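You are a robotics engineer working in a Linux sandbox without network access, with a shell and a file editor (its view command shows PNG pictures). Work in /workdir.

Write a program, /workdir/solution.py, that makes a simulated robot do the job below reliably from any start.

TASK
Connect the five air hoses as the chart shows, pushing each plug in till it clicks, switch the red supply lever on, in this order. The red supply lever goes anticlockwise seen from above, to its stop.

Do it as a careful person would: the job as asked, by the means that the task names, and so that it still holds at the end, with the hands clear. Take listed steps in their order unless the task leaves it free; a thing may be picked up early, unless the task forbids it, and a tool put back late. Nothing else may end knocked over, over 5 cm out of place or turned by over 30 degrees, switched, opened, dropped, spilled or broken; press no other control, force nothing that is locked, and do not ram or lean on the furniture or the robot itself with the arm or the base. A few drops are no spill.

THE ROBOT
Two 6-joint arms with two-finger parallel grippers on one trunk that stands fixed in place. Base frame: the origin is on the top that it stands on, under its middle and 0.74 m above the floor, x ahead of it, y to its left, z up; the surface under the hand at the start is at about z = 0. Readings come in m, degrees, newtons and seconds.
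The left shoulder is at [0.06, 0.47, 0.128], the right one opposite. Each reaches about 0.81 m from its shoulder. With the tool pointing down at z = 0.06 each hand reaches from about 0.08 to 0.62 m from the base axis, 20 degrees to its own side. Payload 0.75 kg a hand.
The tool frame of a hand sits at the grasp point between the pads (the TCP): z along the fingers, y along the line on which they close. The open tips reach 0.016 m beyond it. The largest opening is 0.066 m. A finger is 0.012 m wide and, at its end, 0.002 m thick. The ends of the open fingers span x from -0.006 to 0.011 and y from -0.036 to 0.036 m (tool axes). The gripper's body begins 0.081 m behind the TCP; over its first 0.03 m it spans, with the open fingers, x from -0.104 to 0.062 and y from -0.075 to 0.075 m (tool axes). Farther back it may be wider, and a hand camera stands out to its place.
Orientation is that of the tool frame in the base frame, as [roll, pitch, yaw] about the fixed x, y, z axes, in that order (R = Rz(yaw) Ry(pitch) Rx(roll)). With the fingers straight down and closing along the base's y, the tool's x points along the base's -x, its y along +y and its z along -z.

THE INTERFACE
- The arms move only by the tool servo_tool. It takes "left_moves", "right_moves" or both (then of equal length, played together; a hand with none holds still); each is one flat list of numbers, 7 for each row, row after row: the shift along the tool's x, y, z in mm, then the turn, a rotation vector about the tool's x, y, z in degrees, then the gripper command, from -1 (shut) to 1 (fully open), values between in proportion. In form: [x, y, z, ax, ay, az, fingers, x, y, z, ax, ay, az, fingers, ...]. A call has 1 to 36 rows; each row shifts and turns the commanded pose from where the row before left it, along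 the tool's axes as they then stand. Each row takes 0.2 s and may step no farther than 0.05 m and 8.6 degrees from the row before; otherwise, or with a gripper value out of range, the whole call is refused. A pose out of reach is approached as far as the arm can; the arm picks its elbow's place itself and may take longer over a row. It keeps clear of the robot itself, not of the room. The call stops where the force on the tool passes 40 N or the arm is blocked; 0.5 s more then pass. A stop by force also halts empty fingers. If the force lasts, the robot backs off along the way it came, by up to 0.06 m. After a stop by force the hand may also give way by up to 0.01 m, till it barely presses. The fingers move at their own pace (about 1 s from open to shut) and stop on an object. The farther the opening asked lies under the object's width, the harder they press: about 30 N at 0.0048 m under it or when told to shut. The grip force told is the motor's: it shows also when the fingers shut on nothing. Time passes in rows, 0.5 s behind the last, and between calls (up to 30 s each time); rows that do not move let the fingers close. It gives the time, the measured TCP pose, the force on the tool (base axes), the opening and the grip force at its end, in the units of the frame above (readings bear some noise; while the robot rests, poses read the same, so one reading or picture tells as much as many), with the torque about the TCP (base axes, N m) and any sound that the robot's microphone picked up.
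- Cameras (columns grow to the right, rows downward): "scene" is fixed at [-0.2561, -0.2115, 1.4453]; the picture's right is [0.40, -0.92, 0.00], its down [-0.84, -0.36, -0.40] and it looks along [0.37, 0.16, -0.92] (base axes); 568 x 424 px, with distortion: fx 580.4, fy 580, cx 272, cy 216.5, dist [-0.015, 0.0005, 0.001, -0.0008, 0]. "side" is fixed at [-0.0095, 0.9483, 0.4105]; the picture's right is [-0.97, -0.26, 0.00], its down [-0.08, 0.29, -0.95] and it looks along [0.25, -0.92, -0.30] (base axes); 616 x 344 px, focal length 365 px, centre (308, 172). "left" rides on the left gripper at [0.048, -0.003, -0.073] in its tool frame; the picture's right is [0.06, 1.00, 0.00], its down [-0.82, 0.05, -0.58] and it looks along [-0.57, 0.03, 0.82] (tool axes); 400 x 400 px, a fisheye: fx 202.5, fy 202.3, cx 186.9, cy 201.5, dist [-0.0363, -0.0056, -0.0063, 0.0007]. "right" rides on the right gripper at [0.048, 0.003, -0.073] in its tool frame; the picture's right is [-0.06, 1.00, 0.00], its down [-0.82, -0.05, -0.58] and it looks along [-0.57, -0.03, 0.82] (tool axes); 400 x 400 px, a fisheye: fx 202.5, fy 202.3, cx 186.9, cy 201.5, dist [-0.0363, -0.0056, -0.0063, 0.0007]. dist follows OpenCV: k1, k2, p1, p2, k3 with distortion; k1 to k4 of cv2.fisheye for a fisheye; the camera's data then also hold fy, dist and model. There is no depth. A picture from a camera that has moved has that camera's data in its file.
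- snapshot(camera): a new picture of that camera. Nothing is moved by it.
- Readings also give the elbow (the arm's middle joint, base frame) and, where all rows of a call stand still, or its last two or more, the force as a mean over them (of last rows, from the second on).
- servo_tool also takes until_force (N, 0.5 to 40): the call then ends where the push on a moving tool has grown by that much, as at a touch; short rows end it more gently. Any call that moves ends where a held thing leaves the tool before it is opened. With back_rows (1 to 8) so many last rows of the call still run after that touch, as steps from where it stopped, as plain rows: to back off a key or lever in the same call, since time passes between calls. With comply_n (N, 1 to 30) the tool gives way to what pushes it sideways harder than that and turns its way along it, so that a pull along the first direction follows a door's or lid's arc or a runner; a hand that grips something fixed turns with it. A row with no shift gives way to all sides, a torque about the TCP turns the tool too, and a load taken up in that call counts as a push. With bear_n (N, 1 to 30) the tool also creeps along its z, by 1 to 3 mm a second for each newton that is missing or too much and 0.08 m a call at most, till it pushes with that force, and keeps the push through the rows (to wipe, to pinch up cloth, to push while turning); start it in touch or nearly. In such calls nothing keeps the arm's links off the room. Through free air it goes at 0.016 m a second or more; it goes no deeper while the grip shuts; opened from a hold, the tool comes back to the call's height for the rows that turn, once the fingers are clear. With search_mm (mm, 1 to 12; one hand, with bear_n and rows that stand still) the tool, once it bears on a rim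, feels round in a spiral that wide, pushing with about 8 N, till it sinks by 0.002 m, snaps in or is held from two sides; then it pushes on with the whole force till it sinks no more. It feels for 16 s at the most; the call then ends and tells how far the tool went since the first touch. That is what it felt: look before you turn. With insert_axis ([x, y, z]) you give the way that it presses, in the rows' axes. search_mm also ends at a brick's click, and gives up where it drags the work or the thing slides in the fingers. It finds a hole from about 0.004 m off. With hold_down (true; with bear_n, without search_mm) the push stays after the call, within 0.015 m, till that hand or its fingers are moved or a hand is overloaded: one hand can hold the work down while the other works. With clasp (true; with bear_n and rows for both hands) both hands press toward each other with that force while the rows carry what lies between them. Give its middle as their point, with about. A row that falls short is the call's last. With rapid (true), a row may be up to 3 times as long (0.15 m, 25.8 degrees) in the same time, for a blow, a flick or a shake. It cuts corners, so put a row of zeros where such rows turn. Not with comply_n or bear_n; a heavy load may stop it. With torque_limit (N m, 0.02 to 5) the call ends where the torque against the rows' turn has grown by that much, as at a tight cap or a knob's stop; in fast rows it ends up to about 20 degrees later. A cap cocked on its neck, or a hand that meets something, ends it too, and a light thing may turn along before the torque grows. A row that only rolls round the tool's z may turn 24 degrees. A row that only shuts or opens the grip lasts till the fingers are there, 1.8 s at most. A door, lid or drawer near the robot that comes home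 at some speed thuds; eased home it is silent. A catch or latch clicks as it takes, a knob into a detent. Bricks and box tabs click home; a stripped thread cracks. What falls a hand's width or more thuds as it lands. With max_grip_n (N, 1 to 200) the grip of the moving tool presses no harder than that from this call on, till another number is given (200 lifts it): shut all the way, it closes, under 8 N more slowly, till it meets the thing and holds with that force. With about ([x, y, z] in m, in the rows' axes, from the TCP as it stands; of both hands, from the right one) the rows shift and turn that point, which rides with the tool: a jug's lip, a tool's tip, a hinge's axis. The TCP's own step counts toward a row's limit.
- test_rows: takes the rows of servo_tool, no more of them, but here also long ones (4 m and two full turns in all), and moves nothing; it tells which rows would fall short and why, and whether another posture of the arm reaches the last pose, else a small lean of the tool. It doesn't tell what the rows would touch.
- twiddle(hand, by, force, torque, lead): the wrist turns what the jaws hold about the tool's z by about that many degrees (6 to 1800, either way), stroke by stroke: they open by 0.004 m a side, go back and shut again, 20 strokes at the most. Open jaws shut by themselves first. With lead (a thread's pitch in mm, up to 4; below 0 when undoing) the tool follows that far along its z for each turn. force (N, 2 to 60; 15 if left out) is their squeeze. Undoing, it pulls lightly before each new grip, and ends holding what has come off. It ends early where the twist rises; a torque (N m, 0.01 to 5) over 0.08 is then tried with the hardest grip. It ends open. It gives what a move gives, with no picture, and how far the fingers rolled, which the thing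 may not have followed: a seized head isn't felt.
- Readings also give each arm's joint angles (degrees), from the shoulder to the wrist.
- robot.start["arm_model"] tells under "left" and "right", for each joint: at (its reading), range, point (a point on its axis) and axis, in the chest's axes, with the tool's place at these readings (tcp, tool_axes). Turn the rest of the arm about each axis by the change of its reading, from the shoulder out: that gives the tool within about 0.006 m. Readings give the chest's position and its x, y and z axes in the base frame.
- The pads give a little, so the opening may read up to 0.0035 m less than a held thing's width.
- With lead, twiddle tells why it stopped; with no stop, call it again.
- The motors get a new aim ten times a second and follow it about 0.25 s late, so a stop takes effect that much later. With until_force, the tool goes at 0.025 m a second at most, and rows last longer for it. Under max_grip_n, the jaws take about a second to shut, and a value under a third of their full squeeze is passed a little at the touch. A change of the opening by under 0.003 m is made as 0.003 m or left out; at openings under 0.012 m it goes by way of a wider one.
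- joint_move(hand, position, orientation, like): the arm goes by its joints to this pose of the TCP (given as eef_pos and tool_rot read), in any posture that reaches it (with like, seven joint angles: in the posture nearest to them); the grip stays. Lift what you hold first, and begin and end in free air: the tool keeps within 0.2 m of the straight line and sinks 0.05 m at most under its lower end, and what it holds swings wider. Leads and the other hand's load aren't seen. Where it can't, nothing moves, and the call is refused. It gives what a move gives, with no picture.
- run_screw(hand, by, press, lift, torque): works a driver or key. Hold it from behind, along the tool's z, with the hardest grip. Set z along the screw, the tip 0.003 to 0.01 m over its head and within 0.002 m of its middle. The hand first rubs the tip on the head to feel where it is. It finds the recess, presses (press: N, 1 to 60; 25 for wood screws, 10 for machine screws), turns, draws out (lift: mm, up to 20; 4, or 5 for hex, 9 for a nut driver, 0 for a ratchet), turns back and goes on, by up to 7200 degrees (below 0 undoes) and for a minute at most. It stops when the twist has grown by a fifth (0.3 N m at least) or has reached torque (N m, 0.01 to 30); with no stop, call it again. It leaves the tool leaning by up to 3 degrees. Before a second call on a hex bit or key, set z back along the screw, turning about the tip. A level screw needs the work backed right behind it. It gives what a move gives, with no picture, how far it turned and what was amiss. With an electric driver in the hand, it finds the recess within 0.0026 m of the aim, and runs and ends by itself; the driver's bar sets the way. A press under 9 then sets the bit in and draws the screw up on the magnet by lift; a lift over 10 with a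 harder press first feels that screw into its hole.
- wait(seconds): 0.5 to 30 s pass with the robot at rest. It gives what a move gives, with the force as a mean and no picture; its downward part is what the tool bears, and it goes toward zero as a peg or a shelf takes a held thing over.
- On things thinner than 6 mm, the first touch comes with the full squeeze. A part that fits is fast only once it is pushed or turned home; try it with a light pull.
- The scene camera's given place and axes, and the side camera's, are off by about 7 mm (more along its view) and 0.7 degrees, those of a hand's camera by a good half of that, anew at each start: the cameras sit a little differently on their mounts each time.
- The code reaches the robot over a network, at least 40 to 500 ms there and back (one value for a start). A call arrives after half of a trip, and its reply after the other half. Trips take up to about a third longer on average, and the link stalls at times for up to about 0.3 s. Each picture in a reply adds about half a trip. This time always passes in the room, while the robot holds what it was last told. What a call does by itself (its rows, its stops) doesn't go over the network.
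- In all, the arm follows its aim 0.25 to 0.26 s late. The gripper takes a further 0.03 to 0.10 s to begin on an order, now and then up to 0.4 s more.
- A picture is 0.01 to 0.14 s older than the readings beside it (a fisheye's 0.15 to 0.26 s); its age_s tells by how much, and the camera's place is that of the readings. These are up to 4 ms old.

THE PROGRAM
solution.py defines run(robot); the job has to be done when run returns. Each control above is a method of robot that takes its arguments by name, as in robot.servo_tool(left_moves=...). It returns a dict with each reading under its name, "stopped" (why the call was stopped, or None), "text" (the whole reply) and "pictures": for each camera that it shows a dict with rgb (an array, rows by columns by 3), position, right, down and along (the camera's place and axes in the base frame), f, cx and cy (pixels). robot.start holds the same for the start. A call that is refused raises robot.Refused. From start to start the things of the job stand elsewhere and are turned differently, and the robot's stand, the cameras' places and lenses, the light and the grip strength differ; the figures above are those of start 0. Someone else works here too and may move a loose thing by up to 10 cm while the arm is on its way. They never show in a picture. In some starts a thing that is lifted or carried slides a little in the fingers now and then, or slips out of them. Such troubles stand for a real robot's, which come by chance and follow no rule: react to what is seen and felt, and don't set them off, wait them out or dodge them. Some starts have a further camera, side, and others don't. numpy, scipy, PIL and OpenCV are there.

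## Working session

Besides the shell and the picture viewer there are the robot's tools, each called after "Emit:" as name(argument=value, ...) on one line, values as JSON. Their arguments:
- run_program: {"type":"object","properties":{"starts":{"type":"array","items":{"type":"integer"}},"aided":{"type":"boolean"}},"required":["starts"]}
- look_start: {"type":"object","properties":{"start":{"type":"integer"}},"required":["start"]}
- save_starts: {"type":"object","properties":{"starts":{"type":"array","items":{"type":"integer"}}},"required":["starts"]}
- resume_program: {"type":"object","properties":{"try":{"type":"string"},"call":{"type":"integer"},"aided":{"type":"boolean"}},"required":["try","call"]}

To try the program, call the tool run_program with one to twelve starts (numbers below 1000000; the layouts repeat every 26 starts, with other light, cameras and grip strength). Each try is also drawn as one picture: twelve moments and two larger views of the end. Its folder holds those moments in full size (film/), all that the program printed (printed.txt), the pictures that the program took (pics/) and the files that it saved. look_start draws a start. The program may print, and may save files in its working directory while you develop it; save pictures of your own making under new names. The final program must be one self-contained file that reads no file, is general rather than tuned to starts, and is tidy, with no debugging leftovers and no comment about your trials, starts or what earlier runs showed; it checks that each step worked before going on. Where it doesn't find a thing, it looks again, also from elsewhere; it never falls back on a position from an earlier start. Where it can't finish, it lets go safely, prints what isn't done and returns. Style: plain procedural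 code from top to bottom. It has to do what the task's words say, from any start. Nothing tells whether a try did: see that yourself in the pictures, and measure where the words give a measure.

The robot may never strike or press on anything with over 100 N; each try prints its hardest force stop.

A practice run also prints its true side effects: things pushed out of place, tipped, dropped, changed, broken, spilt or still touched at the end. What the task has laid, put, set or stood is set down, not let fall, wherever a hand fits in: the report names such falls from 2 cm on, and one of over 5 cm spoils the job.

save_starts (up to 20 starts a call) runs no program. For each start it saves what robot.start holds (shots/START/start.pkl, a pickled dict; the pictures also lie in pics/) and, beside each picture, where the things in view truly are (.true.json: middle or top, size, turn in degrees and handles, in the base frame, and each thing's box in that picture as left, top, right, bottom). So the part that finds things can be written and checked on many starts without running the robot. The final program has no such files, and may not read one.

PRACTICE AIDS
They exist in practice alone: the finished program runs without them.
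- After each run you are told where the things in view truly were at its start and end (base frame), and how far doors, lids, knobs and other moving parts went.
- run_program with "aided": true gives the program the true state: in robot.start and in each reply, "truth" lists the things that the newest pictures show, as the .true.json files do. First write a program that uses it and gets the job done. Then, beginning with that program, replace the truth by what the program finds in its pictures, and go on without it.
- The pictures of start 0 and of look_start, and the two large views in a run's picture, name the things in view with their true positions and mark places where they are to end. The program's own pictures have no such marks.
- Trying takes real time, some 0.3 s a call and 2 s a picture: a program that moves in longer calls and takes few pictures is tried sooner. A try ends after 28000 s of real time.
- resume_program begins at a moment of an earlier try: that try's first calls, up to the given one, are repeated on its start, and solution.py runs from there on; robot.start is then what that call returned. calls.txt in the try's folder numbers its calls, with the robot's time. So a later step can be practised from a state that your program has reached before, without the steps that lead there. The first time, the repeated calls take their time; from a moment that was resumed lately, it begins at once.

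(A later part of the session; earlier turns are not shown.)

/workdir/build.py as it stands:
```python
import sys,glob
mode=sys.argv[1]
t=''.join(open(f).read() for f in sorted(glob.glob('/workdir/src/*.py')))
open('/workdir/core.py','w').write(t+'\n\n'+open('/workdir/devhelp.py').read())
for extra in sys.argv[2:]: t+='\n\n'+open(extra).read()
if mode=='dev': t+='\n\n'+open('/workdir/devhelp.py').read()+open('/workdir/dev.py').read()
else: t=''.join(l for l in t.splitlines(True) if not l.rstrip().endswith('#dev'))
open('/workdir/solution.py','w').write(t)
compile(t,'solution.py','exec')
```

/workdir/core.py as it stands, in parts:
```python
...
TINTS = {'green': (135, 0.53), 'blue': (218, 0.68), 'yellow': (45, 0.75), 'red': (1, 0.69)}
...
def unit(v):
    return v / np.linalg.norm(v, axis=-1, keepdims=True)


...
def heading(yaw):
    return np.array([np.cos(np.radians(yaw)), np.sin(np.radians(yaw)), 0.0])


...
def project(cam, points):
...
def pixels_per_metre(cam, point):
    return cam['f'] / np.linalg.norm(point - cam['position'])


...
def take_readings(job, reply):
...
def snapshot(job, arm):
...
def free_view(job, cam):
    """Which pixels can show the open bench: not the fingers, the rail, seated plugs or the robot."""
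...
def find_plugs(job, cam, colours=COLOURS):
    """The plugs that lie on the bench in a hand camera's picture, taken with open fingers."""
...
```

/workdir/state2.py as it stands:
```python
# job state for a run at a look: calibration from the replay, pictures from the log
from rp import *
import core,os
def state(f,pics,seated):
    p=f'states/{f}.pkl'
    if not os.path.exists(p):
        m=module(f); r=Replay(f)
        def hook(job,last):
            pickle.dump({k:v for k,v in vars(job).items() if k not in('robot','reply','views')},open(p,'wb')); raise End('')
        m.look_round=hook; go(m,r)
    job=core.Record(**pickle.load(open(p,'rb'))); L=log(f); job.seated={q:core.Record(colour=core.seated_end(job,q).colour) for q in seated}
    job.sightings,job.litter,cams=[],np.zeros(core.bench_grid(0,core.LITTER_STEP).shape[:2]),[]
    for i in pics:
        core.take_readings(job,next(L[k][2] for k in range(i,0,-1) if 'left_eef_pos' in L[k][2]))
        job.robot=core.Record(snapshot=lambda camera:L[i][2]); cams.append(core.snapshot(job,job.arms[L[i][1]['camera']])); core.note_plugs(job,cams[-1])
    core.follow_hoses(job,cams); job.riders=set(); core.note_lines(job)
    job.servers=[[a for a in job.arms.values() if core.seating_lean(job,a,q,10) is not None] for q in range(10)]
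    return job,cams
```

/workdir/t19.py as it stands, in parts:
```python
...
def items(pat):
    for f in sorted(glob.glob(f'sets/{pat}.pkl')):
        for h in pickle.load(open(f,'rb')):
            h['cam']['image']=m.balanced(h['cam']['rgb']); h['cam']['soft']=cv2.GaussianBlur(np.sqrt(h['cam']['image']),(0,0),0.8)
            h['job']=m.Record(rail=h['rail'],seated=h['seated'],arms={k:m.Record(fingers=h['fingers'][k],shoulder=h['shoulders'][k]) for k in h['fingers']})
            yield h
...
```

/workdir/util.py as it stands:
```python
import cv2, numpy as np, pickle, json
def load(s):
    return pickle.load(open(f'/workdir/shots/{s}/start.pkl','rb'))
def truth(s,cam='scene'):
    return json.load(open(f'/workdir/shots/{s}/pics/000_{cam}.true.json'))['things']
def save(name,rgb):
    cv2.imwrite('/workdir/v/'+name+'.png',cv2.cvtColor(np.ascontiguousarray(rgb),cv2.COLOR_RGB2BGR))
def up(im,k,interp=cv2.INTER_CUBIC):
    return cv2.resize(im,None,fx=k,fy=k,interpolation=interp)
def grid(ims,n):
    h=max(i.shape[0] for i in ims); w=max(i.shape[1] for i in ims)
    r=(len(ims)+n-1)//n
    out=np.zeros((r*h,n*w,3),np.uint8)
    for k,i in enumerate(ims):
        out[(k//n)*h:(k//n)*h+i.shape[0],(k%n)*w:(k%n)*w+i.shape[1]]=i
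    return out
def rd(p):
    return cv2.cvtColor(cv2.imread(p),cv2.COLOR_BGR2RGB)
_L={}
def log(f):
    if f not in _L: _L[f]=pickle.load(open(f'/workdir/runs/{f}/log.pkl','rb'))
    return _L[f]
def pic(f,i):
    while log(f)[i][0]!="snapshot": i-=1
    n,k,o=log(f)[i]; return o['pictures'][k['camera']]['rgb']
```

```bash
cd /workdir; cat src/60_lever.py src/70_main.py; cat rp.py; cat pics.py; cat dev.py | head -80
```

```text
# ---------------------------------------------------------------- the lever

LEVER_ANGLES = (0, 0, 25)


def lever_angle(job, cam):
    """How far the lever stands anticlockwise from OFF, or None where it is not seen."""
    red = colour_maps(cam['image'], 3)['red']
    handle = plane_grid([0, 0, LEVER_Z + 0.003], [1, 0, 0], [0, 1, 0],
                        (0.018, LEVER_LENGTH - 0.002), (-0.004, 0.0045), 0.001)
    angles = np.arange(-15, 106)
    handles = [from_rail(job.rail, handle @ attitude(angle - 90).T) for angle in angles]
    cover = np.array([sample(cam, red, points).mean() for points in handles])
    return angles[cover > 0.85 * cover.max()].mean() if cover.max() > 0.5 else None


def look_at_lever(job, arm):
    arm.opening = FULL_OPENING
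    for back, aside in ((0.0, 0.0), (0.02, 0.02), (0.02, -0.03)):
        place, angles = from_rail(job.rail, [-0.03 - back, aside - 0.012, CRUISE_Z]), (job.rail[2], 0, 0)
        travel(job, arm, within_reach(arm, place, angles), angles)
        angle = lever_angle(job, snapshot(job, arm))
        if angle is not None:
            return angle
    raise Unfinished('the supply lever, which was not found')


def switch_on(job):
    """Push the lever round with the shut fingers until it is felt and seen to stand at its stop."""
    arm = job.arms['left']
    angles = np.array([job.rail[2], 0, 0]) + LEVER_ANGLES

    def behind(angle, gap, height=0.0):
        """The fingertips beside the handle as it stands at this angle."""
        tip = from_rail(job.rail, attitude(angle - 90) @ [0.033, -0.011 - gap, LEVER_Z + 0.001 + height])
        return tip - tool_axes(angles) @ [0.0025, 0, 0.010]

    park(job, other_arm(job, arm))
    angle = look_at_lever(job, arm)
    for _ in range(3):
        arm.opening = 0.0
        travel(job, arm, behind(angle, 0.010, 0.04), angles)
        move(job, arm, (behind(angle, 0.010, 0.02), angles, 0.008), rest=2)
        lead = np.clip(behind(angle, 0.010, 0.02) - tool_pose(arm)[0], -0.008, 0.008) * UP
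        move(job, arm, (behind(angle, 0.010) + lead, angles, 0.008), rest=2)
        print('   lever', angle, mm(tool_pose(arm)[0] - behind(angle, 0.010)))  #dev
        strokes = [(now, 0.003) for now in np.arange(angle, 90, 15)]
        strokes += [(90, past) for past in np.arange(0.005, 0.031, 0.005)]
        for now, past in strokes:
            before = tool_pose(arm)[0]
            through = move(job, arm, (behind(now, -past) + lead, angles, 0.004), rest=1)
            lead += np.clip(behind(now, -past) - tool_pose(arm)[0], -0.002, 0.002) * UP
            print('   ', now, past, mm(tool_pose(arm)[0] - before), arm.force, job.reply.get('heard'))  #dev
            if not through or past > 0.018 and (tool_pose(arm)[0] - before) @ heading(job.rail[2] + 90) < 0.0008:
                break
        move(job, arm, (behind(90, 0.008) + lead, angles, 0.008), (behind(90, 0.008, 0.05), angles, 0.015))
        angle = look_at_lever(job, arm)
        print('   lever now', angle)  #dev
        if angle > 86:
            return
    raise Unfinished('the supply lever, which is not at its stop')


# ---------------------------------------------------------------- the job

def connect_hoses(job):
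    job.servers = [[arm for arm in job.arms.values() if seating_lean(job, arm, port, 10) is not None]
                   for port in range(len(PORT_Y))]
    last, idle, firm = job.arms['right'], 0, []
    for _ in range(60):
        look_round(job, last)
        move = next_move(job)
        if move:
            make_move(job, move)
            last, idle = move.grasp.arm, 0
        else:
            idle += 1
        if job.popped or idle == 2 or len(job.seated) == len(PORT_Y):
            firm, job.popped = [port for port in sorted(job.seated) if secure(job, port)], False
        if len(job.seated) == len(PORT_Y) or idle == 3:
            break
        if job.reply['time'] > (3600): break  #dev
    checked = firm if len(job.seated) == len(PORT_Y) else job.seated
    missing = ['%s hose to %s' % (colour, PORT_NAMES[port]) for colour in COLOURS for port in job.wiring[colour]
               if port not in checked]
    if missing:
        raise Unfinished(', '.join(missing) + '; the supply lever is left off')


def run(robot):
    job = Record(robot=robot, arms={hand: make_arm(robot.start, hand) for hand in HANDS}, heard='', popped=False,
                 rail=None, wiring=None, views=[], marks=[], seated={}, plugs=[],
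                 phantoms=[], failures=[], misses=[], shifts=[], snags=[])
    take_readings(job, robot.start)
    try:
        get_bearings(job)
        survey(job)
        connect_hoses(job)
        switch_on(job)
        print('All five hoses are connected and the supply is on.')
    except Unfinished as reason:
        print('Not done:', reason)
    for arm in job.arms.values():
        park(job, arm)
# replay a run with its own solution.py, with hooks
import sys, io, contextlib, importlib.util
from util import *; from replay import *
def module(folder):
    spec=importlib.util.spec_from_file_location('sol',f'/workdir/runs/{folder}/solution.py'); m=importlib.util.module_from_spec(spec); spec.loader.exec_module(m); return m
def go(m,r):
    with contextlib.redirect_stdout(io.StringIO()):
        try: m._main(r)
        except End as e: print(e,file=sys.stderr)
def stops(folder):
    L=pickle.load(open(f'/workdir/runs/{folder}/log.pkl','rb'))
    for i,(n,k,o) in enumerate(L):
        if o.get('stopped') or o.get('heard'):
            h='left' if 'left_moves' in k else 'right'
            print(i,h,o['time'],o[h+'_eef_pos'],o[h+'_tool_rot'],o.get('heard'),str(o['stopped'])[:110])
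# python3 pics.py folder:i,j,k folder:i ...  [-s scale] [-n cols]
from util import *; import sys
a=sys.argv[1:]; s=1.0; n=3; crop=None
if '-s' in a: i=a.index('-s'); s=float(a[i+1]); del a[i:i+2]
if '-n' in a: i=a.index('-n'); n=int(a[i+1]); del a[i:i+2]
if '-c' in a: a.remove('-c'); crop=(slice(110,290),slice(120,260))
ims=[]
for x in a:
    f,I=x.split(':')
    for i in I.split(','):
        im=pic(f,int(i)); im=up(im[crop] if crop else im,s).copy(); cv2.putText(im,f[-2:]+' '+i,(2,14),0,0.5,(255,255,0),1); ims.append(im)
save('a',grid(ims,n))


# ---- development wrapper (not part of the final program)
import pickle as _pickle, time as _time, traceback as _traceback, contextlib as _ctx, io as _io
class _Log:
    def __init__(s, robot):
        s.r = robot; s.start = robot.start; s.Refused = robot.Refused; s.log = [('start', {}, robot.start)]; s.truth = robot.start.get('truth')
    def __getattr__(s, name):
        f = getattr(s.r, name)
        def call(**k):
            out = f(**k); s.log.append((name, k, out))
            if out.get('truth'): s.truth = out['truth']
            if name == 'snapshot': print('   [pic %d %s]' % (len(s.log) - 1, k['camera']))
            return out
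        return call
_main = run
def run(robot):
    r = _Log(robot); t = _time.process_time(); w = _time.time(); out = _io.StringIO()
    np.set_printoptions(suppress=True, linewidth=200, legacy='1.25')
    with _ctx.redirect_stdout(out):
        try:
            _main(r)
        except Exception:
            print(_traceback.format_exc())
    _pickle.dump(r.log, open('log.pkl', 'wb'))
    text = out.getvalue(); open('dev.txt', 'w').write(text)
    print('seated %d notseated %d stops %d |' % (text.count('has clicked'), text.count('NOT SEATED'), text.count('STOPPED')), text.strip().splitlines()[-1][:150],
          '| cpu %.0f wall %.0f rss %d' % (_time.process_time() - t, _time.time() - w, __import__('resource').getrusage(0).ru_maxrss / 1024))
```

```bash
cd /workdir; cat runs/034_start351/dev.txt | cut -c1-170 | head -90; python3 pics.py 034_start351:47,49,57,65,73,81 -n 3
```

```text
   [pic 3 scene]
The chart says: green START 1 to SUPPLY P1, blue SUPPLY P2 to MAIN 1, yellow START 2 to MAIN 14, red MAIN 4 to CYLINDER A, black MAIN 2 to CYLINDER B
   [pic 5 left]
   [pic 7 left]
   [pic 9 left]
   [pic 11 left]
   [pic 13 left]
   [pic 15 left]
   [pic 17 left]
   [pic 19 left]
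   [pic 21 left]
   [pic 23 left]
   [pic 25 right]
   [pic 27 right]
   [pic 29 right]
   [pic 31 right]
   [pic 33 right]
   [pic 35 right]
   [pic 37 right]
   [pic 39 right]
   [pic 41 right]
   [pic 43 right]
   [pic 46 right]
   [pic 47 left]
   [pic 49 left]
   [pic 53 right]
   [pic 57 left]
   [pic 61 right]
   [pic 65 left]
   [pic 69 right]
   [pic 73 left]
   [pic 77 right]
   [pic 81 left]
   [pic 85 right]
  look 12 bla(0.29,-0.10,100) blu(0.13,-0.29,-85) yel(0.14,-0.08,-85) bla(0.35,-0.44,-80) red(0.22,0.09,-105) blu(0.09,0.05,100) red(0.31,0.42,-105) yel(0.12,0.27,94)? gr
   [pic 87 right]
  closer black [ 0.352 -0.439] cost 0.0 -> (array([ 0.353, -0.439]), -80) 
210 right black [ 0.353 -0.439] [-80.   0.  10.] 0.038 grasp 0.2 cost 0.2 -> CYLINDER B 
   down [ 0.3 -0.3 -0. ] gap 1.9 [0.7 0.4 3.7] width 17.0 lifted 17.0
   [pic 94 right]
   press -40.0 0 [-42.9  -3.5  -1.9] [3.4 1.7 3. ] [-4.1 -4.2  0.2] 17.0  
   press -32.0 0 [-33.3  -0.9  -1.2] [4.1 2.2 3.5] [-4.  -4.7 -0.5] 17.0  
   press -26.0 0 [-25.1   0.4  -0.7] [3.7 2.  3.9] [-5.5 -3.9 -1.4] 17.0  
   press -22.0 0 [-21.9   0.1  -0.3] [3.6 2.  4.1] [-4.7 -4.3  0. ] 17.0  
   press -19.0 0 [-19.1  -0.3  -0.2] [3.6 2.1 4.2] [-5.  -4.2 -1.2] 17.0  
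   [pic 101 right]
   held True score 0.45 body 1.00 hose 0.60 [ 1.4 -0.1 10.4] [ 0.  10.   0.6] TRUTH err [1.5 2.2 0.2] pitch err 0.4
   mouth [0.2 0.5 0.2] [0. 0. 0.]
   press -15.5 0 [-16.3   0.1  -0.5] [4.  2.1 4.4] [-5.4 -4.3 -1.2] 17.0  
   press -13.0 0 [-13.6  -0.1  -0.1] [4.3 2.1 4.5] [-4.7 -4.3 -0.7] 17.0  
   press -10.5 0 [-10.7  -0.8  -0.1] [4.4 2.5 4.6] [-4.8 -3.9  0.3] 17.0  
   press -8.0 0 [-8.8 -0.4 -0.7] [4.8 2.7 4.9] [-5.8 -3.  -0.8] 17.0  
   press -5.5 0 [-5.  -0.   0.1] [4.6 2.7 4.9] [-5.3 -4.6 -0.5] 17.0  
   press -3.0 0 [-2.8 -0.7  0.1] [4.5 3.1 4.8] [-5.4 -3.5 -0.2] 17.0  
   press -0.5 0 [-1.1 -0.  -0.5] [4.5 3.1 5.1] [-5.6 -4.4 -0.1] 17.0  
   press 2.0 0 [1.9 0.7 0.3] [4.5 2.8 4.9] [-4.8 -4.3 -0.3] 17.0  
   press 4.0 2 [3.3 0.4 0.2] [4.5 2.8 4.9] [-6.6 -3.   0.4] 17.0  
   press 5.0 4 [4.  0.3 0.2] [4.5 2.8 4.9] [-7.2 -2.6  0.6] 17.0  
   press 6.0 8 [5.6 0.1 0.4] [4.5 2.8 4.9] [-13.2  -3.9   0.6] 17.0  
   press 8.0 13 [9.9 0.1 0. ] [4.5 2.8 4.9] [-11.9  -1.3  -1.2] 17.0  
   press 12.9 18 [11.8  0.1  0. ] [4.5 2.8 4.9] [-15.   -0.4   2.8] 17.0  
   press 14.8 23 [16.  -0.1  0.2] [4.5 2.8 4.9] [-14.3  -2.   -0.6] 17.0 SNAP 
   press 18.0 16 [16.1  0.  -0.2] [4.5 2.8 4.9] [-25.5  -5.    3.5] 17.0 SNAP 
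   press 14.1 0 [16.1 -0.1 -0.2] [4.5 2.8 4.9] [-2.5 -3.2 -1.2] 17.0 SNAP 
The black hose has clicked into CYLINDER B
   [pic 121 right]
   [pic 124 right]
   [pic 125 left]
   [pic 127 left]
   [pic 131 right]
   [pic 135 left]
   [pic 139 right]
   [pic 143 left]
   [pic 147 right]
   [pic 151 left]
   [pic 155 right]
   [pic 159 left]
   [pic 163 right]
  look 12 bla(0.32,-0.05,21) blu(0.13,-0.30,-85) yel(0.14,-0.08,-87) red(0.22,0.09,-105) blu(0.09,0.05,95) red(0.31,0.42,73) yel(0.12,0.27,95) gre(0.35,0.13,-89) gre(0.36
   [pic 165 right]
  closer black [ 0.324 -0.047] cost 0.1 -> (array([ 0.324, -0.047]), 26) 
383 right black [ 0.324 -0.047] [26.  0. 10.] 0.038 grasp 0.2 cost 0.2 -> MAIN 2 
   down [-0.3  0.6  0.3] gap 2.2 [-0.1  1.1  4.1] width 17.0 lifted 17.0
   [pic 172 right]
   press -40.0 0 [-42.4  -4.5  -9.3] [3.2 2.  4. ] [-3.4 -5.8 -2.2] 17.0  
   press -32.0 0 [-31.7  -1.3  -3. ] [3.  2.7 5.5] [-5.  -8.4 -0.3] 17.0  
   press -26.0 0 [-26.9   0.2  -1.4] [3.5 2.6 6.2] [-4.8 -7.6  0.6] 17.0  
   press -22.0 0 [-22.6  -0.   -0.3] [3.8 2.6 6.3] [-4.2 -9.  -1.2] 17.0  
   press -19.0 0 [-19.2   0.1   0.1] [3.9 2.5 6.3] [-4.9 -8.2 -0.9] 17.0  
   [pic 179 right]
```

View /workdir/v/a.png

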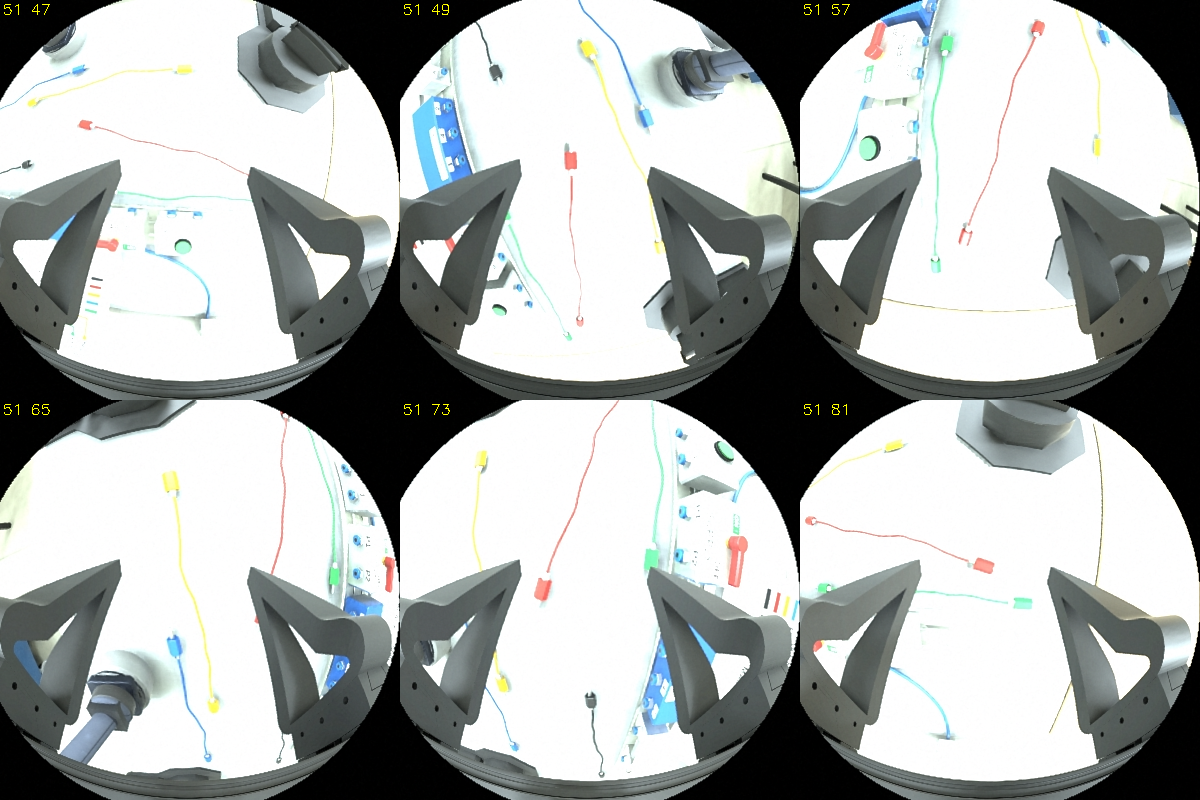

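```bash
cd /workdir; cat util.py | head -40; cat devhelp.py; cat replay.py; grep -n "look \|closer\|^[0-9]* left\|^[0-9]* right\|not seen\|NOT SEATED\|held False\|clicked\|Not done" runs/034_start351/dev.txt | cut -c1-210 | head -120
```

```text
import cv2, numpy as np, pickle, json
def load(s):
    return pickle.load(open(f'/workdir/shots/{s}/start.pkl','rb'))
def truth(s,cam='scene'):
    return json.load(open(f'/workdir/shots/{s}/pics/000_{cam}.true.json'))['things']
def save(name,rgb):
    cv2.imwrite('/workdir/v/'+name+'.png',cv2.cvtColor(np.ascontiguousarray(rgb),cv2.COLOR_RGB2BGR))
def up(im,k,interp=cv2.INTER_CUBIC):
    return cv2.resize(im,None,fx=k,fy=k,interpolation=interp)
def grid(ims,n):
    h=max(i.shape[0] for i in ims); w=max(i.shape[1] for i in ims)
    r=(len(ims)+n-1)//n
    out=np.zeros((r*h,n*w,3),np.uint8)
    for k,i in enumerate(ims):
        out[(k//n)*h:(k//n)*h+i.shape[0],(k%n)*w:(k%n)*w+i.shape[1]]=i
    return out
def rd(p):
    return cv2.cvtColor(cv2.imread(p),cv2.COLOR_BGR2RGB)
_L={}
def log(f):
    if f not in _L: _L[f]=pickle.load(open(f'/workdir/runs/{f}/log.pkl','rb'))
    return _L[f]
def pic(f,i):
    while log(f)[i][0]!="snapshot": i-=1
    n,k,o=log(f)[i]; return o['pictures'][k['camera']]['rgb']
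def check_truth(job,held):
    T=job.robot.truth
    if not T: return ''
    lever=[t for t in T if 'lever' in t['name']]
    if lever: job.pivot=np.array(lever[0]['pivot'])
    place,axes=tool_pose(held.arm); d=axes@held_axes(held.numbers)[:,0]; est=place+axes@held.numbers[:3]+0.0083*d
    c=[t for t in T if t['name']==held.colour+' hose plug']
    if not c or not hasattr(job,'pivot'): return ''
    t=min(c,key=lambda t:np.linalg.norm(t['centre']-est))
    return 'TRUTH err %s pitch err %.1f'%(((to_rail(job.rail,est)-(t['centre']-job.pivot*[1,1,0]))*1000).round(1),np.degrees(np.arcsin(d[2]))-(t['tilt']-90))
def mm(v): return (np.asarray(v)*1000).round(1)
import pickle, numpy as np
class End(Exception): pass
class Replay:
    class Refused(Exception): pass
    def __init__(s, folder, stop=None, loose=False):
        s.log = pickle.load(open(f'/workdir/runs/{folder}/log.pkl','rb')); s.start = s.log[0][2]; s.i = 0; s.stop = stop or len(s.log); s.truth = s.start.get('truth'); s.loose=loose; s.last=s.start
    def __getattr__(s, name):
        def call(**k):
            s.i += 1
            if s.i >= s.stop: raise End('end of log')
            n, kk, out = s.log[s.i]
            if n != name:
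                if s.loose and name!='snapshot': s.i-=1; return s.last
                if s.loose:
                    while s.log[s.i][0]!='snapshot': s.i+=1
                    n,kk,out=s.log[s.i]
                else: raise End(f'call {s.i}: {name} but log has {n}')
            if n!='snapshot': s.last=out
            if out.get('truth'): s.truth = out['truth']
            return out
        return call
35:  look 12 bla(0.29,-0.10,100) blu(0.13,-0.29,-85) yel(0.14,-0.08,-85) bla(0.35,-0.44,-80) red(0.22,0.09,-105) blu(0.09,0.05,100) red(0.31,0.42,-105) yel(0.12,0.27,94)? gre(0.35,0.13,-86) gre(0.36,0.48,86)?H 
37:  closer black [ 0.352 -0.439] cost 0.0 -> (array([ 0.353, -0.439]), -80) 
38:210 right black [ 0.353 -0.439] [-80.   0.  10.] 0.038 grasp 0.2 cost 0.2 -> CYLINDER B 
65:The black hose has clicked into CYLINDER B
79:  look 12 bla(0.32,-0.05,21) blu(0.13,-0.30,-85) yel(0.14,-0.08,-87) red(0.22,0.09,-105) blu(0.09,0.05,95) red(0.31,0.42,73) yel(0.12,0.27,95) gre(0.35,0.13,-89) gre(0.36,0.48,87)?H 
81:  closer black [ 0.324 -0.047] cost 0.1 -> (array([ 0.324, -0.047]), 26) 
82:383 right black [ 0.324 -0.047] [26.  0. 10.] 0.038 grasp 0.2 cost 0.2 -> MAIN 2 
109:The black hose has clicked into MAIN 2
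123:  look 12 blu(0.13,-0.29,-82) yel(0.14,-0.08,-87) red(0.22,0.09,-105) blu(0.09,0.05,96) red(0.31,0.42,73) yel(0.12,0.27,93) gre(0.35,0.13,-88) gre(0.35,0.48,89)?H 
125:  closer red [0.217 0.088] cost 3.0 -> (array([0.218, 0.086]), -107) 
126:554 right red [0.218 0.086] [73.  0. 10.] 0.038 grasp 0.1 cost 2.9 -> (array([ 0.23, -0.35]), -61) 
140:  look 12 blu(0.13,-0.29,-84) yel(0.14,-0.08,-86) red(0.23,-0.35,-62) red(0.19,-0.01,86) gre(0.35,0.13,-94) blu(0.09,0.05,95) gre(0.36,0.48,90) yel(0.12,0.27,95) 
142:  closer red [ 0.19  -0.009] cost 0.1 -> (array([ 0.192, -0.009]), 89) 
143:705 right red [ 0.192 -0.009] [89.  0. 10.] 0.038 grasp 0.0 cost 0.0 -> MAIN 4 
171:The red hose has clicked into MAIN 4
185:  look 12 blu(0.13,-0.29,-85) yel(0.14,-0.08,-86) red(0.22,-0.29,-90) blu(0.09,0.05,96) yel(0.11,0.27,95) gre(0.35,0.13,-92) gre(0.34,0.48,91)?H {('red', 'black')}
187:  closer red [ 0.216 -0.292] cost 5.5 -> (array([ 0.215, -0.291]), -94) 
188:874 right red [ 0.215 -0.291] [-94.   0.  10.] 0.038 grasp 0.4 cost 5.7 -> (array([ 0.166, -0.239]), -75) 
203:  look 12 red(0.17,-0.24,-80) blu(0.13,-0.30,-84) yel(0.14,-0.08,-87) blu(0.09,0.05,95) yel(0.11,0.27,94) gre(0.35,0.13,-93) gre(0.36,0.48,87)?H 
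205:  closer red [ 0.166 -0.239] cost 0.0 -> (array([ 0.165, -0.237]), -82) 
206:1020 right red [ 0.165 -0.237] [-82.   0.  10.] 0.038 grasp 0.3 cost 0.3 -> CYLINDER A 
232:The red hose has clicked into CYLINDER A
246:  look 12 blu(0.13,-0.29,-83) yel(0.14,-0.08,-87) blu(0.09,0.05,97) yel(0.11,0.27,96) gre(0.35,0.13,-93) gre(0.35,0.48,89)?H 
248:  closer green [0.35  0.133] cost 9.0 -> (array([0.353, 0.134]), -92) 
249:1194 left green [0.353 0.134] [ 88. -24.   0.] 0.026 grasp 6.4 cost 11.3 -> (array([0.2 , 0.29]), -129) 
264:  look 11 blu(0.13,-0.29,-85) yel(0.14,-0.08,-87) blu(0.09,0.05,97) gre(0.17,0.30,-132) yel(0.11,0.27,96) gre(0.41,0.56,-141)? 
266:  closer green [0.175 0.303] cost 3.4 -> (array([0.171, 0.308]), -142) 
267:1320 left green [0.171 0.308] [-142.    0.   10.] 0.038 grasp 0.0 cost 0.1 -> SUPPLY P1 
294:The green hose has clicked into SUPPLY P1
308:  look 12 blu(0.13,-0.29,-86) blu(0.09,0.05,95) yel(0.14,-0.08,-87) yel(0.11,0.27,92)?H 
310:  closer blue [0.092 0.054] cost 6.3 -> (array([0.094, 0.055]), 98) 
311:1490 left blue [0.094 0.055] [-82.   0.  10.] 0.038 grasp 0.0 cost 5.2 -> (array([0.08, 0.21]), 60) 
326:  look 12 blu(0.10,-0.12,-74) yel(0.14,-0.08,-87) gre(0.31,0.47,60) yel(0.12,0.27,97)? blu(0.09,0.21,-114)? 
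329:  closer green [0.31  0.468] cost 0.0 -> None 
330:1638 left green [0.31  0.468] [62.  0. 10.] 0.038 grasp 0.0 cost 11.9 -> ('TUG', array([0.281, 0.414]), array([-0.04, -0.06])) 
347:  look 12 blu(0.10,-0.12,-76) yel(0.14,-0.08,-85) gre(0.27,0.41,60) yel(0.12,0.27,94)? blu(0.08,0.21,-111)? 
350:  closer green [0.27 0.41] cost 0.0 -> None 
352:  closer blue [ 0.097 -0.124] cost 15.3 -> (array([ 0.098, -0.123]), -74) 
353:1797 left blue [ 0.098 -0.123] [-74.   0.  20.] 0.038 grasp 0.4 cost 15.2 -> MAIN 1 
379:The blue hose has clicked into MAIN 1
393:  look 12 yel(0.15,-0.08,-87) yel(0.12,0.27,84) gre(0.27,0.41,59)? blu(0.08,0.22,129)?H 
396:  closer green [0.27 0.41] cost 1.5 -> None 
397:1963 left green [0.27 0.41] [52.  0. 10.] 0.038 grasp 0.0 cost 15.1 -> ('TUG', array([0.236, 0.36 ]), array([-0.01, -0.07])) 
414:  look 12 yel(0.15,-0.08,-86) gre(0.25,0.35,40) yel(0.12,0.27,93) blu(0.08,0.22,-57)? 
416:  closer green [0.248 0.351] cost 0.0 -> (array([0.247, 0.353]), 39) 
417:2103 left green [0.247 0.353] [39.  0. 10.] 0.038 grasp 0.0 cost 0.0 -> START 1 
420:   not seen score 0.36 body 1.00 hose 0.80
434:  look 12 yel(0.14,-0.08,-85) gre(0.25,0.35,41) blu(0.08,0.22,132)? yel(0.12,0.27,93) 
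437:  closer green [0.247 0.351] cost 3.1 -> None 
438:2248 left green [0.247 0.351] [38.  0. 10.] 0.038 grasp 0.0 cost 15.0 -> ('TUG', array([0.2  , 0.313]), array([-0.01, -0.07])) 
455:  look 12 yel(0.15,-0.08,-86) gre(0.22,0.30,44) blu(0.08,0.22,125) yel(0.12,0.27,95) 
457:  closer green [0.22  0.299] cost 0.0 -> (array([0.221, 0.302]), 46) 
458:2388 left green [0.221 0.302] [46.  0. 10.] 0.038 grasp 0.0 cost 0.0 -> START 1 
484:The green hose has clicked into START 1
498:  look 12 yel(0.15,-0.08,-84) yel(0.12,0.27,93) blu(0.08,0.22,129)?H 
499:2544 left blue [0.077 0.221] [-48.   0.  10.] 0.038 grasp 0.0 cost 25.1 -> ('TUG', array([0.147, 0.136]), array([ 0.07, -0.13])) 
515:  look 12 blu(0.08,0.22,129)?H yel(0.15,-0.08,-85) yel(0.10,0.27,98)?H 
516:2660 left blue [0.077 0.221] [-31.   0.  10.] 0.038 grasp 0.0 cost 27.6 -> ('TUG', array([0.177, 0.108]), array([ 0.1 , -0.04])) 
532:  look 12 yel(0.14,-0.08,-87) yel(0.12,0.27,96) blu(0.08,0.22,-58)? 
535:  closer blue [0.082 0.217] cost 1.9 -> None 
536:2786 left blue [0.082 0.217] [-28.   0.  10.] 0.038 grasp 0.0 cost 28.2 -> ('TUG', array([0.203, 0.093]), array([ 0.1 , -0.04])) 
552:  look 12 yel(0.15,-0.08,-85) yel(0.11,0.27,96) blu(0.08,0.22,130)?H 
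553:2901 left blue [0.077 0.222] [-51.   0.  10.] 0.038 grasp 0.5 cost 30.1 -> ('TUG', array([0.11 , 0.183]), array([ 0.08, -0.07])) 
569:  look 12 yel(0.15,-0.08,-84) yel(0.11,0.27,96) blu(0.08,0.22,130)?H 
570:3019 left blue [0.077 0.222] [-230.    0.   10.] 0.038 grasp 1.8 cost 33.0 -> ('TUG', array([0.147, 0.136]), array([ 0.07, -0.13])) 
584:  look 11 yel(0.15,-0.08,-84) yel(0.11,0.27,96) blu(0.08,0.22,132)? 
587:  closer blue [0.079 0.219] cost 17.7 -> None 
588:3139 left blue [0.079 0.219] [-211.    0.   10.] 0.038 grasp 1.8 cost 34.4 -> ('TUG', array([0.176, 0.109]), array([ 0.1 , -0.04])) 
604:  look 12 yel(0.15,-0.08,-84) yel(0.12,0.27,93) blu(0.08,0.22,129)?H 
605:3262 left blue [0.077 0.221] [-52.   0.  10.] 0.031 grasp 1.5 cost 35.6 -> ('TUG', array([0.128, 0.159]), array([ 0.07, -0.13])) 
621:  look 12 yel(0.15,-0.08,-84) yel(0.11,0.27,96) blu(0.08,0.22,129)?H 
622:3380 left blue [0.078 0.221] [-51.   0. -15.] 0.038 grasp 4.6 cost 40.3 -> ('TUG', array([0.15 , 0.131]), array([ 0.07, -0.13])) 
638:  look 12 yel(0.15,-0.08,-85) yel(0.12,0.27,92) blu(0.08,0.22,130)?H 
639:3498 left blue [0.076 0.22 ] [-25.   0.  10.] 0.038 grasp 0.0 cost 42.0 -> ('TUG', array([0.228, 0.078]), array([ 0.05, -0.05])) 
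655:  look 12 yel(0.14,-0.08,-85) yel(0.12,0.27,88) blu(0.08,0.22,130)?H 
656:3615 left blue [0.077 0.221] [-231.    0.   10.] 0.038 grasp 2.5 cost 40.4 -> ('TUG', array([0.109, 0.183]), array([ 0.07, -0.13])) 
659:Not done: blue hose to SUPPLY P2, yellow hose to START 2, yellow hose to MAIN 14; the supply lever is left off
```

```bash
cd /workdir; python3 build.py dev; cp final_030.py solution.py; cat > t90.py <<'E'
from rp import *
import core,os
from state2 import state
f='034_start351'
job,cams=state(f,[47],[])
L=log(f)
def getcam(job,L,i):
    core.take_readings(job,next(L[k][2] for k in range(i,0,-1) if 'left_eef_pos' in L[k][2]))
    job.robot=core.Record(snapshot=lambda camera:L[i][2]); return core.snapshot(job,job.arms[L[i][1]['camera']])
import collections,cv2
acc=collections.defaultdict(list)
for i,(n,k,o) in enumerate(L):
    if n!='snapshot' or k['camera']=='scene': continue
    cam=getcam(job,L,i); arm=job.arms[cam['hand']]
    if arm.width<0.06: continue
    free=core.free_view(job,cam)
    for t in o['truth']:
        if 'hose plug' in t['name'] and t['centre'][2]<0.012:
            c=np.array(t['centre']); col=t['name'].split()[0]
            if core.unit(c-cam['position'])@cam['along']<0.4: continue
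            u,v=core.project(cam,c).round().astype(int)
            if not(10<u<390 and 10<v<390) or free[v-6:v+7,u-6:u+7].min()<1: continue
            r=int(0.016*core.pixels_per_metre(cam,c))
            p=cam['rgb'][max(v-r,0):v+r+1,max(u-r,0):u+r+1].reshape(-1,3).astype(float)
            d=p.max(1)-p.min(1) if col!='black' else -p.max(1)
            sel=p[d>=np.percentile(d,85)]
            acc[cam['hand'],col].append(np.median(sel,0))
for k,v in sorted(acc.items()):
    v=np.array(v); print(k,len(v),np.percentile(v,[10,50,90],axis=0).round().tolist())
E
python3 t90.py
```

```text
('left', 'black') 11 [[89.0, 100.0, 101.0], [97.0, 110.0, 106.0], [107.0, 120.0, 116.0]]
('left', 'blue') 160 [[96.0, 166.0, 237.0], [112.0, 198.0, 245.0], [131.0, 226.0, 254.0]]
('left', 'green') 93 [[104.0, 202.0, 133.0], [143.0, 248.0, 192.0], [169.0, 255.0, 212.0]]
('left', 'red') 44 [[233.0, 115.0, 106.0], [251.0, 142.0, 129.0], [255.0, 176.0, 170.0]]
('left', 'yellow') 283 [[252.0, 252.0, 88.0], [254.0, 253.0, 107.0], [255.0, 255.0, 137.0]]
('right', 'black') 26 [[26.0, 28.0, 28.0], [30.0, 34.0, 34.0], [36.0, 40.0, 41.0]]
('right', 'blue') 130 [[33.0, 74.0, 134.0], [51.0, 88.0, 148.0], [74.0, 106.0, 161.0]]
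('right', 'green') 24 [[45.0, 113.0, 66.0], [55.0, 122.0, 75.0], [74.0, 130.0, 94.0]]
('right', 'red') 47 [[133.0, 40.0, 35.0], [150.0, 60.0, 58.0], [171.0, 104.0, 105.0]]
('right', 'yellow') 123 [[160.0, 138.0, 34.0], [169.0, 148.0, 52.0], [182.0, 160.0, 62.0]]
```

```bash
cd /workdir; grep -n -B3 "None *$" runs/034_start351/dev.txt | grep "pic\|closer" | cut -c1-100; grep -n -B1 "held \|not seen" runs/034_start351/dev.txt | cut -c1-150; grep -n -A12 "^2544\|^2660" runs/034_start351/dev.txt | cut -c1-150 | head -30
```

```text
327-   [pic 699 left]
328-   [pic 701 left]
329:  closer green [0.31  0.468] cost 0.0 -> None 
348-   [pic 757 left]
349-   [pic 759 left]
350:  closer green [0.27 0.41] cost 0.0 -> None 
394-   [pic 838 left]
395-   [pic 840 left]
396:  closer green [0.27 0.41] cost 1.5 -> None 
435-   [pic 955 left]
436-   [pic 957 left]
437:  closer green [0.247 0.351] cost 3.1 -> None 
533-   [pic 1182 left]
534-   [pic 1184 left]
535:  closer blue [0.082 0.217] cost 1.9 -> None 
585-   [pic 1317 left]
586-   [pic 1319 left]
587:  closer blue [0.079 0.219] cost 17.7 -> None 
46-   [pic 101 right]
47:   held True score 0.45 body 1.00 hose 0.60 [ 1.4 -0.1 10.4] [ 0.  10.   0.6] TRUTH err [1.5 2.2 0.2] pitch err 0.4
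--
90-   [pic 179 right]
91:   held True score 0.46 body 1.00 hose 0.75 [ 1.8  0.  10. ] [ 0.  10.  -0.8] TRUTH err [0.6 2.1 0.9] pitch err -0.6
--
151-   [pic 313 right]
152:   held True score 0.45 body 1.00 hose 1.00 [1.9 0.9 9.6] [ 0.7 10.   0.5] TRUTH err [0.  2.3 1.4] pitch err -0.4
--
214-   [pic 449 right]
215:   held True score 0.43 body 1.00 hose 0.85 [ 1.8 -0.4 11.7] [ 0.  10.   0.6] TRUTH err [ 0.2  1.9 -0.1] pitch err 0.6
--
275-   [pic 577 left]
276:   held True score 0.40 body 1.00 hose 0.80 [ 2.6 -0.4  9.6] [ 0. 10.  1.] TRUTH err [ 2.2  0.6 -0.7] pitch err -1.5
--
361-   [pic 775 left]
362:   held True score 0.39 body 1.00 hose 0.80 [-0.3  0.2 10.9] [ 0. 20. -0.] TRUTH err [ 1.9  2.2 -0. ] pitch err -0.6
--
419-   [pic 903 left]
420:   not seen score 0.36 body 1.00 hose 0.80
--
466-   [pic 1027 left]
467:   held True score 0.40 body 1.00 hose 0.80 [ 1.7  0.5 10.7] [ 0.  10.   2.4] TRUTH err [ 2.1  1.1 -0.2] pitch err -0.6
499:2544 left blue [0.077 0.221] [-48.   0.  10.] 0.038 grasp 0.0 cost 25.1 -> ('TUG', array([0.147, 0.136]), array([ 0.07, -0.13])) 
500-   [pic 1090 left]
501-   hose None 0.0
502-   [pic 1092 left]
503-   [pic 1095 left]
504-   [pic 1096 right]
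505-   [pic 1098 right]
506-   [pic 1102 left]
507-   [pic 1106 right]
508-   [pic 1110 left]
509-   [pic 1114 right]
510-   [pic 1118 left]
511-   [pic 1122 right]
--
516:2660 left blue [0.077 0.221] [-31.   0.  10.] 0.038 grasp 0.0 cost 27.6 -> ('TUG', array([0.177, 0.108]), array([ 0.1 , -0.04])) 
517-   [pic 1136 left]
518-   hose None 0.016626136004924776
519-   [pic 1138 left]
520-   [pic 1141 left]
521-   [pic 1142 right]
522-   [pic 1144 right]
523-   [pic 1148 left]
524-   [pic 1152 right]
525-   [pic 1156 left]
526-   [pic 1160 right]
527-   [pic 1164 left]
528-   [pic 1168 right]
```

```bash
cd /workdir; python3 pics.py 034_start351:699,955,1182,1090,1136,903 -n 3
```

```text
(no output)
```

View /workdir/v/a.png

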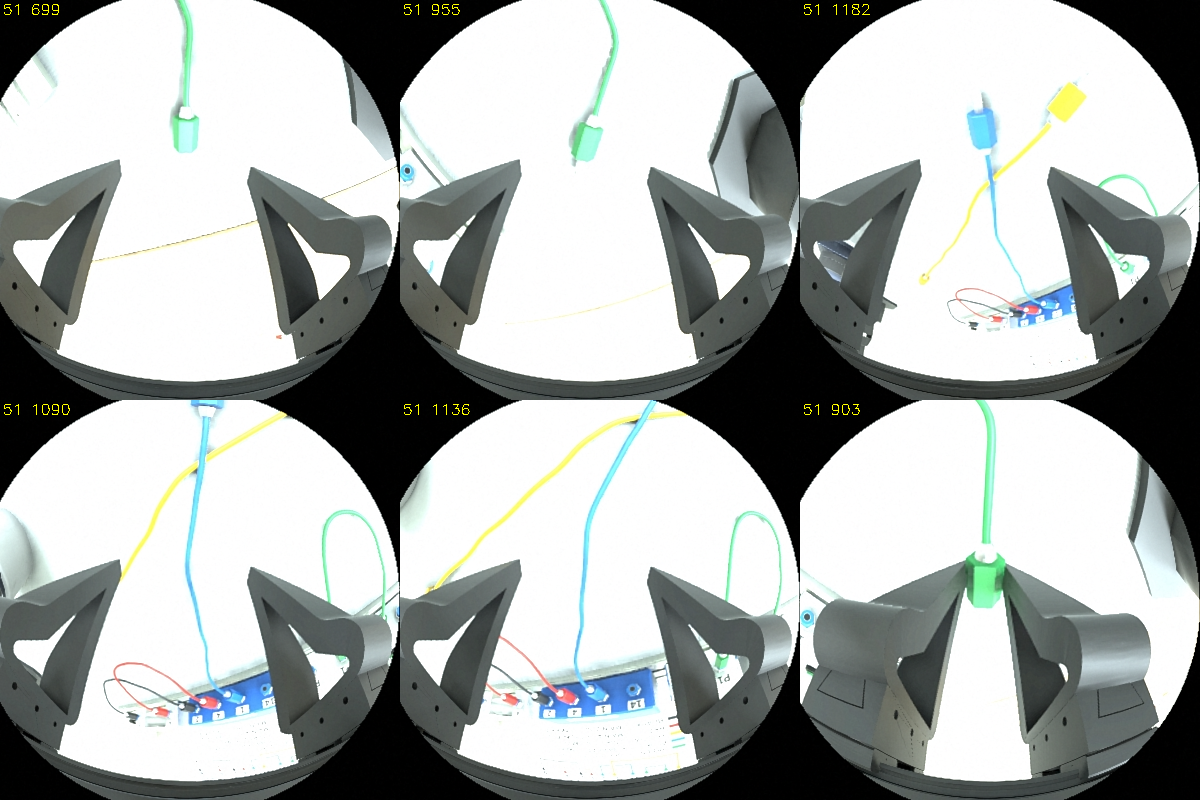

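```bash
cd /workdir; nproc; free -g | head -2; cat > t91.py <<'E'
import os; os.environ['OMP_NUM_THREADS']='1'; os.environ['OPENBLAS_NUM_THREADS']='1'
from rp import *
import core,cv2,collections
cv2.setNumThreads(1)
from state2 import state
from multiprocessing import Pool
f='034_start351'
job,cams=state(f,[47],[])
L=log(f)
def getcam(job,L,i):
    core.take_readings(job,next(L[k][2] for k in range(i,0,-1) if 'left_eef_pos' in L[k][2]))
    job.robot=core.Record(snapshot=lambda camera:L[i][2]); return core.snapshot(job,job.arms[L[i][1]['camera']])
plain=core.balanced
def one(a):
    i,g,blue=a
    core.balanced=lambda rgb: plain(rgb)**g
    core.TINTS['blue']=(blue,0.68)
    cam=getcam(job,L,i); arm=job.arms[cam['hand']]
    if arm.width<0.06: return []
    P=core.find_plugs(job,cam); out=[]
    T=[t for t in L[i][2]['truth'] if 'hose plug' in t['name']]
    for t in T:
        c=np.array(t['centre']); col=t['name'].split()[0]
        if c[2]>0.012 or core.unit(c-cam['position'])@cam['along']<0.4 or np.linalg.norm((c-cam['position'])[:2])>1.2*cam['position'][2]: continue
        u,v=core.project(cam,c).round().astype(int)
        if not(15<u<385 and 15<v<385) or cam['free'][v-8:v+9,u-8:u+9].min()<1: continue
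        m=[p for p in P if p.colour==col and np.linalg.norm((p.place+0.008*core.heading(p.yaw)-c)[:2])<0.007]
        r=[p for p in P if p.colour==col and np.linalg.norm((p.place-0.008*core.heading(p.yaw)-c)[:2])<0.007]
        out.append((col,('ok' if m[0].doubt<0.5 else 'doubt') if m else 'rev' if r else 'miss',i,m[0].score if m else 0,len(m[0].hose) if m else 0))
    for p in P:
        if all(np.linalg.norm((p.place-t['centre'])[:2])>0.025 for t in T if t['name'].startswith(p.colour)): out.append((p.colour,'phantom',i,p.score,0))
    return out
I=[i for i,(n,k,o) in enumerate(L) if n=='snapshot' and k['camera']=='left']
I=sorted(set(I[::4]+[699,701,757,838,955,957,1182,1184,1317,1319]))
if __name__=='__main__':
  with Pool(int(sys.argv[1])) as pool:
    for g,blue in eval(sys.argv[2]):
        R=sum(pool.map(one,[(i,g,blue) for i in I]),[])
        print(g,blue,dict(collections.Counter(r[1] for r in R)),'score',np.percentile([r[3] for r in R if r[1]=='ok'],[5,50]).round(2),'hose',np.mean([r[4] for r in R if r[1]=='ok']).round(1),[(r[0][:3],r[1],r[2]) for r in R if r[1]!='ok'][:14],flush=True)
E
time python3 t91.py 4 "[(1,218),(2,218),(2,208),(3,208),(4,208)]"
```

```text
2
               total        used        free      shared  buff/cache   available
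Mem:               3           0           2           0           0           3
1 218 {'ok': 45, 'miss': 74, 'rev': 10, 'doubt': 5, 'phantom': 2} score [0.34 0.36] hose 8.3 [('yel', 'miss', 21), ('red', 'rev', 21), ('gre', 'miss', 57), ('yel', 'miss', 57), ('red', 'miss', 57), ('red', 'rev', 57), ('yel', 'miss', 125), ('yel', 'rev', 125), ('red', 'rev', 125), ('gre', 'miss', 213), ('yel', 'miss', 213), ('red', 'miss', 213), ('red', 'rev', 213), ('yel', 'miss', 261)]
2 218 {'ok': 89, 'miss': 36, 'doubt': 7, 'rev': 2, 'phantom': 6} score [0.38 0.44] hose 16.5 [('red', 'miss', 57), ('yel', 'doubt', 125), ('red', 'miss', 213), ('yel', 'doubt', 261), ('gre', 'miss', 347), ('yel', 'rev', 395), ('yel', 'miss', 482), ('gre', 'miss', 545), ('gre', 'miss', 639), ('gre', 'miss', 699), ('gre', 'miss', 713), ('blu', 'miss', 713), ('yel', 'miss', 713), ('blu', 'miss', 739)]
2 208 {'ok': 97, 'miss': 28, 'doubt': 8, 'rev': 1, 'phantom': 7} score [0.38 0.44] hose 16.9 [('red', 'miss', 57), ('yel', 'doubt', 125), ('red', 'miss', 213), ('yel', 'doubt', 261), ('gre', 'miss', 347), ('yel', 'rev', 395), ('yel', 'miss', 482), ('gre', 'miss', 545), ('gre', 'miss', 639), ('blu', 'phantom', 665), ('gre', 'miss', 699), ('gre', 'miss', 713), ('blu', 'miss', 713), ('yel', 'miss', 713)]
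3 208 {'ok': 105, 'phantom': 19, 'miss': 22, 'doubt': 7} score [0.43 0.5 ] hose 17.9 [('gre', 'phantom', 13), ('blu', 'phantom', 21), ('yel', 'miss', 57), ('red', 'miss', 57), ('yel', 'doubt', 125), ('blu', 'phantom', 125), ('yel', 'miss', 213), ('red', 'miss', 213), ('yel', 'doubt', 261), ('blu', 'phantom', 261), ('gre', 'miss', 347), ('yel', 'doubt', 395), ('blu', 'phantom', 395), ('yel', 'miss', 482)]
4 208 {'ok': 103, 'phantom': 38, 'miss': 25, 'doubt': 6} score [0.46 0.53] hose 19.1 [('gre', 'phantom', 13), ('blu', 'phantom', 21), ('yel', 'miss', 57), ('red', 'miss', 57), ('yel', 'doubt', 125), ('blu', 'phantom', 125), ('blu', 'phantom', 125), ('bla', 'phantom', 125), ('bla', 'phantom', 125), ('yel', 'miss', 213), ('red', 'miss', 213), ('yel', 'doubt', 261), ('gre', 'phantom', 261), ('blu', 'phantom', 261)]
real	1m33.864s
user	2m58.231s
sys	0m3.034s
```

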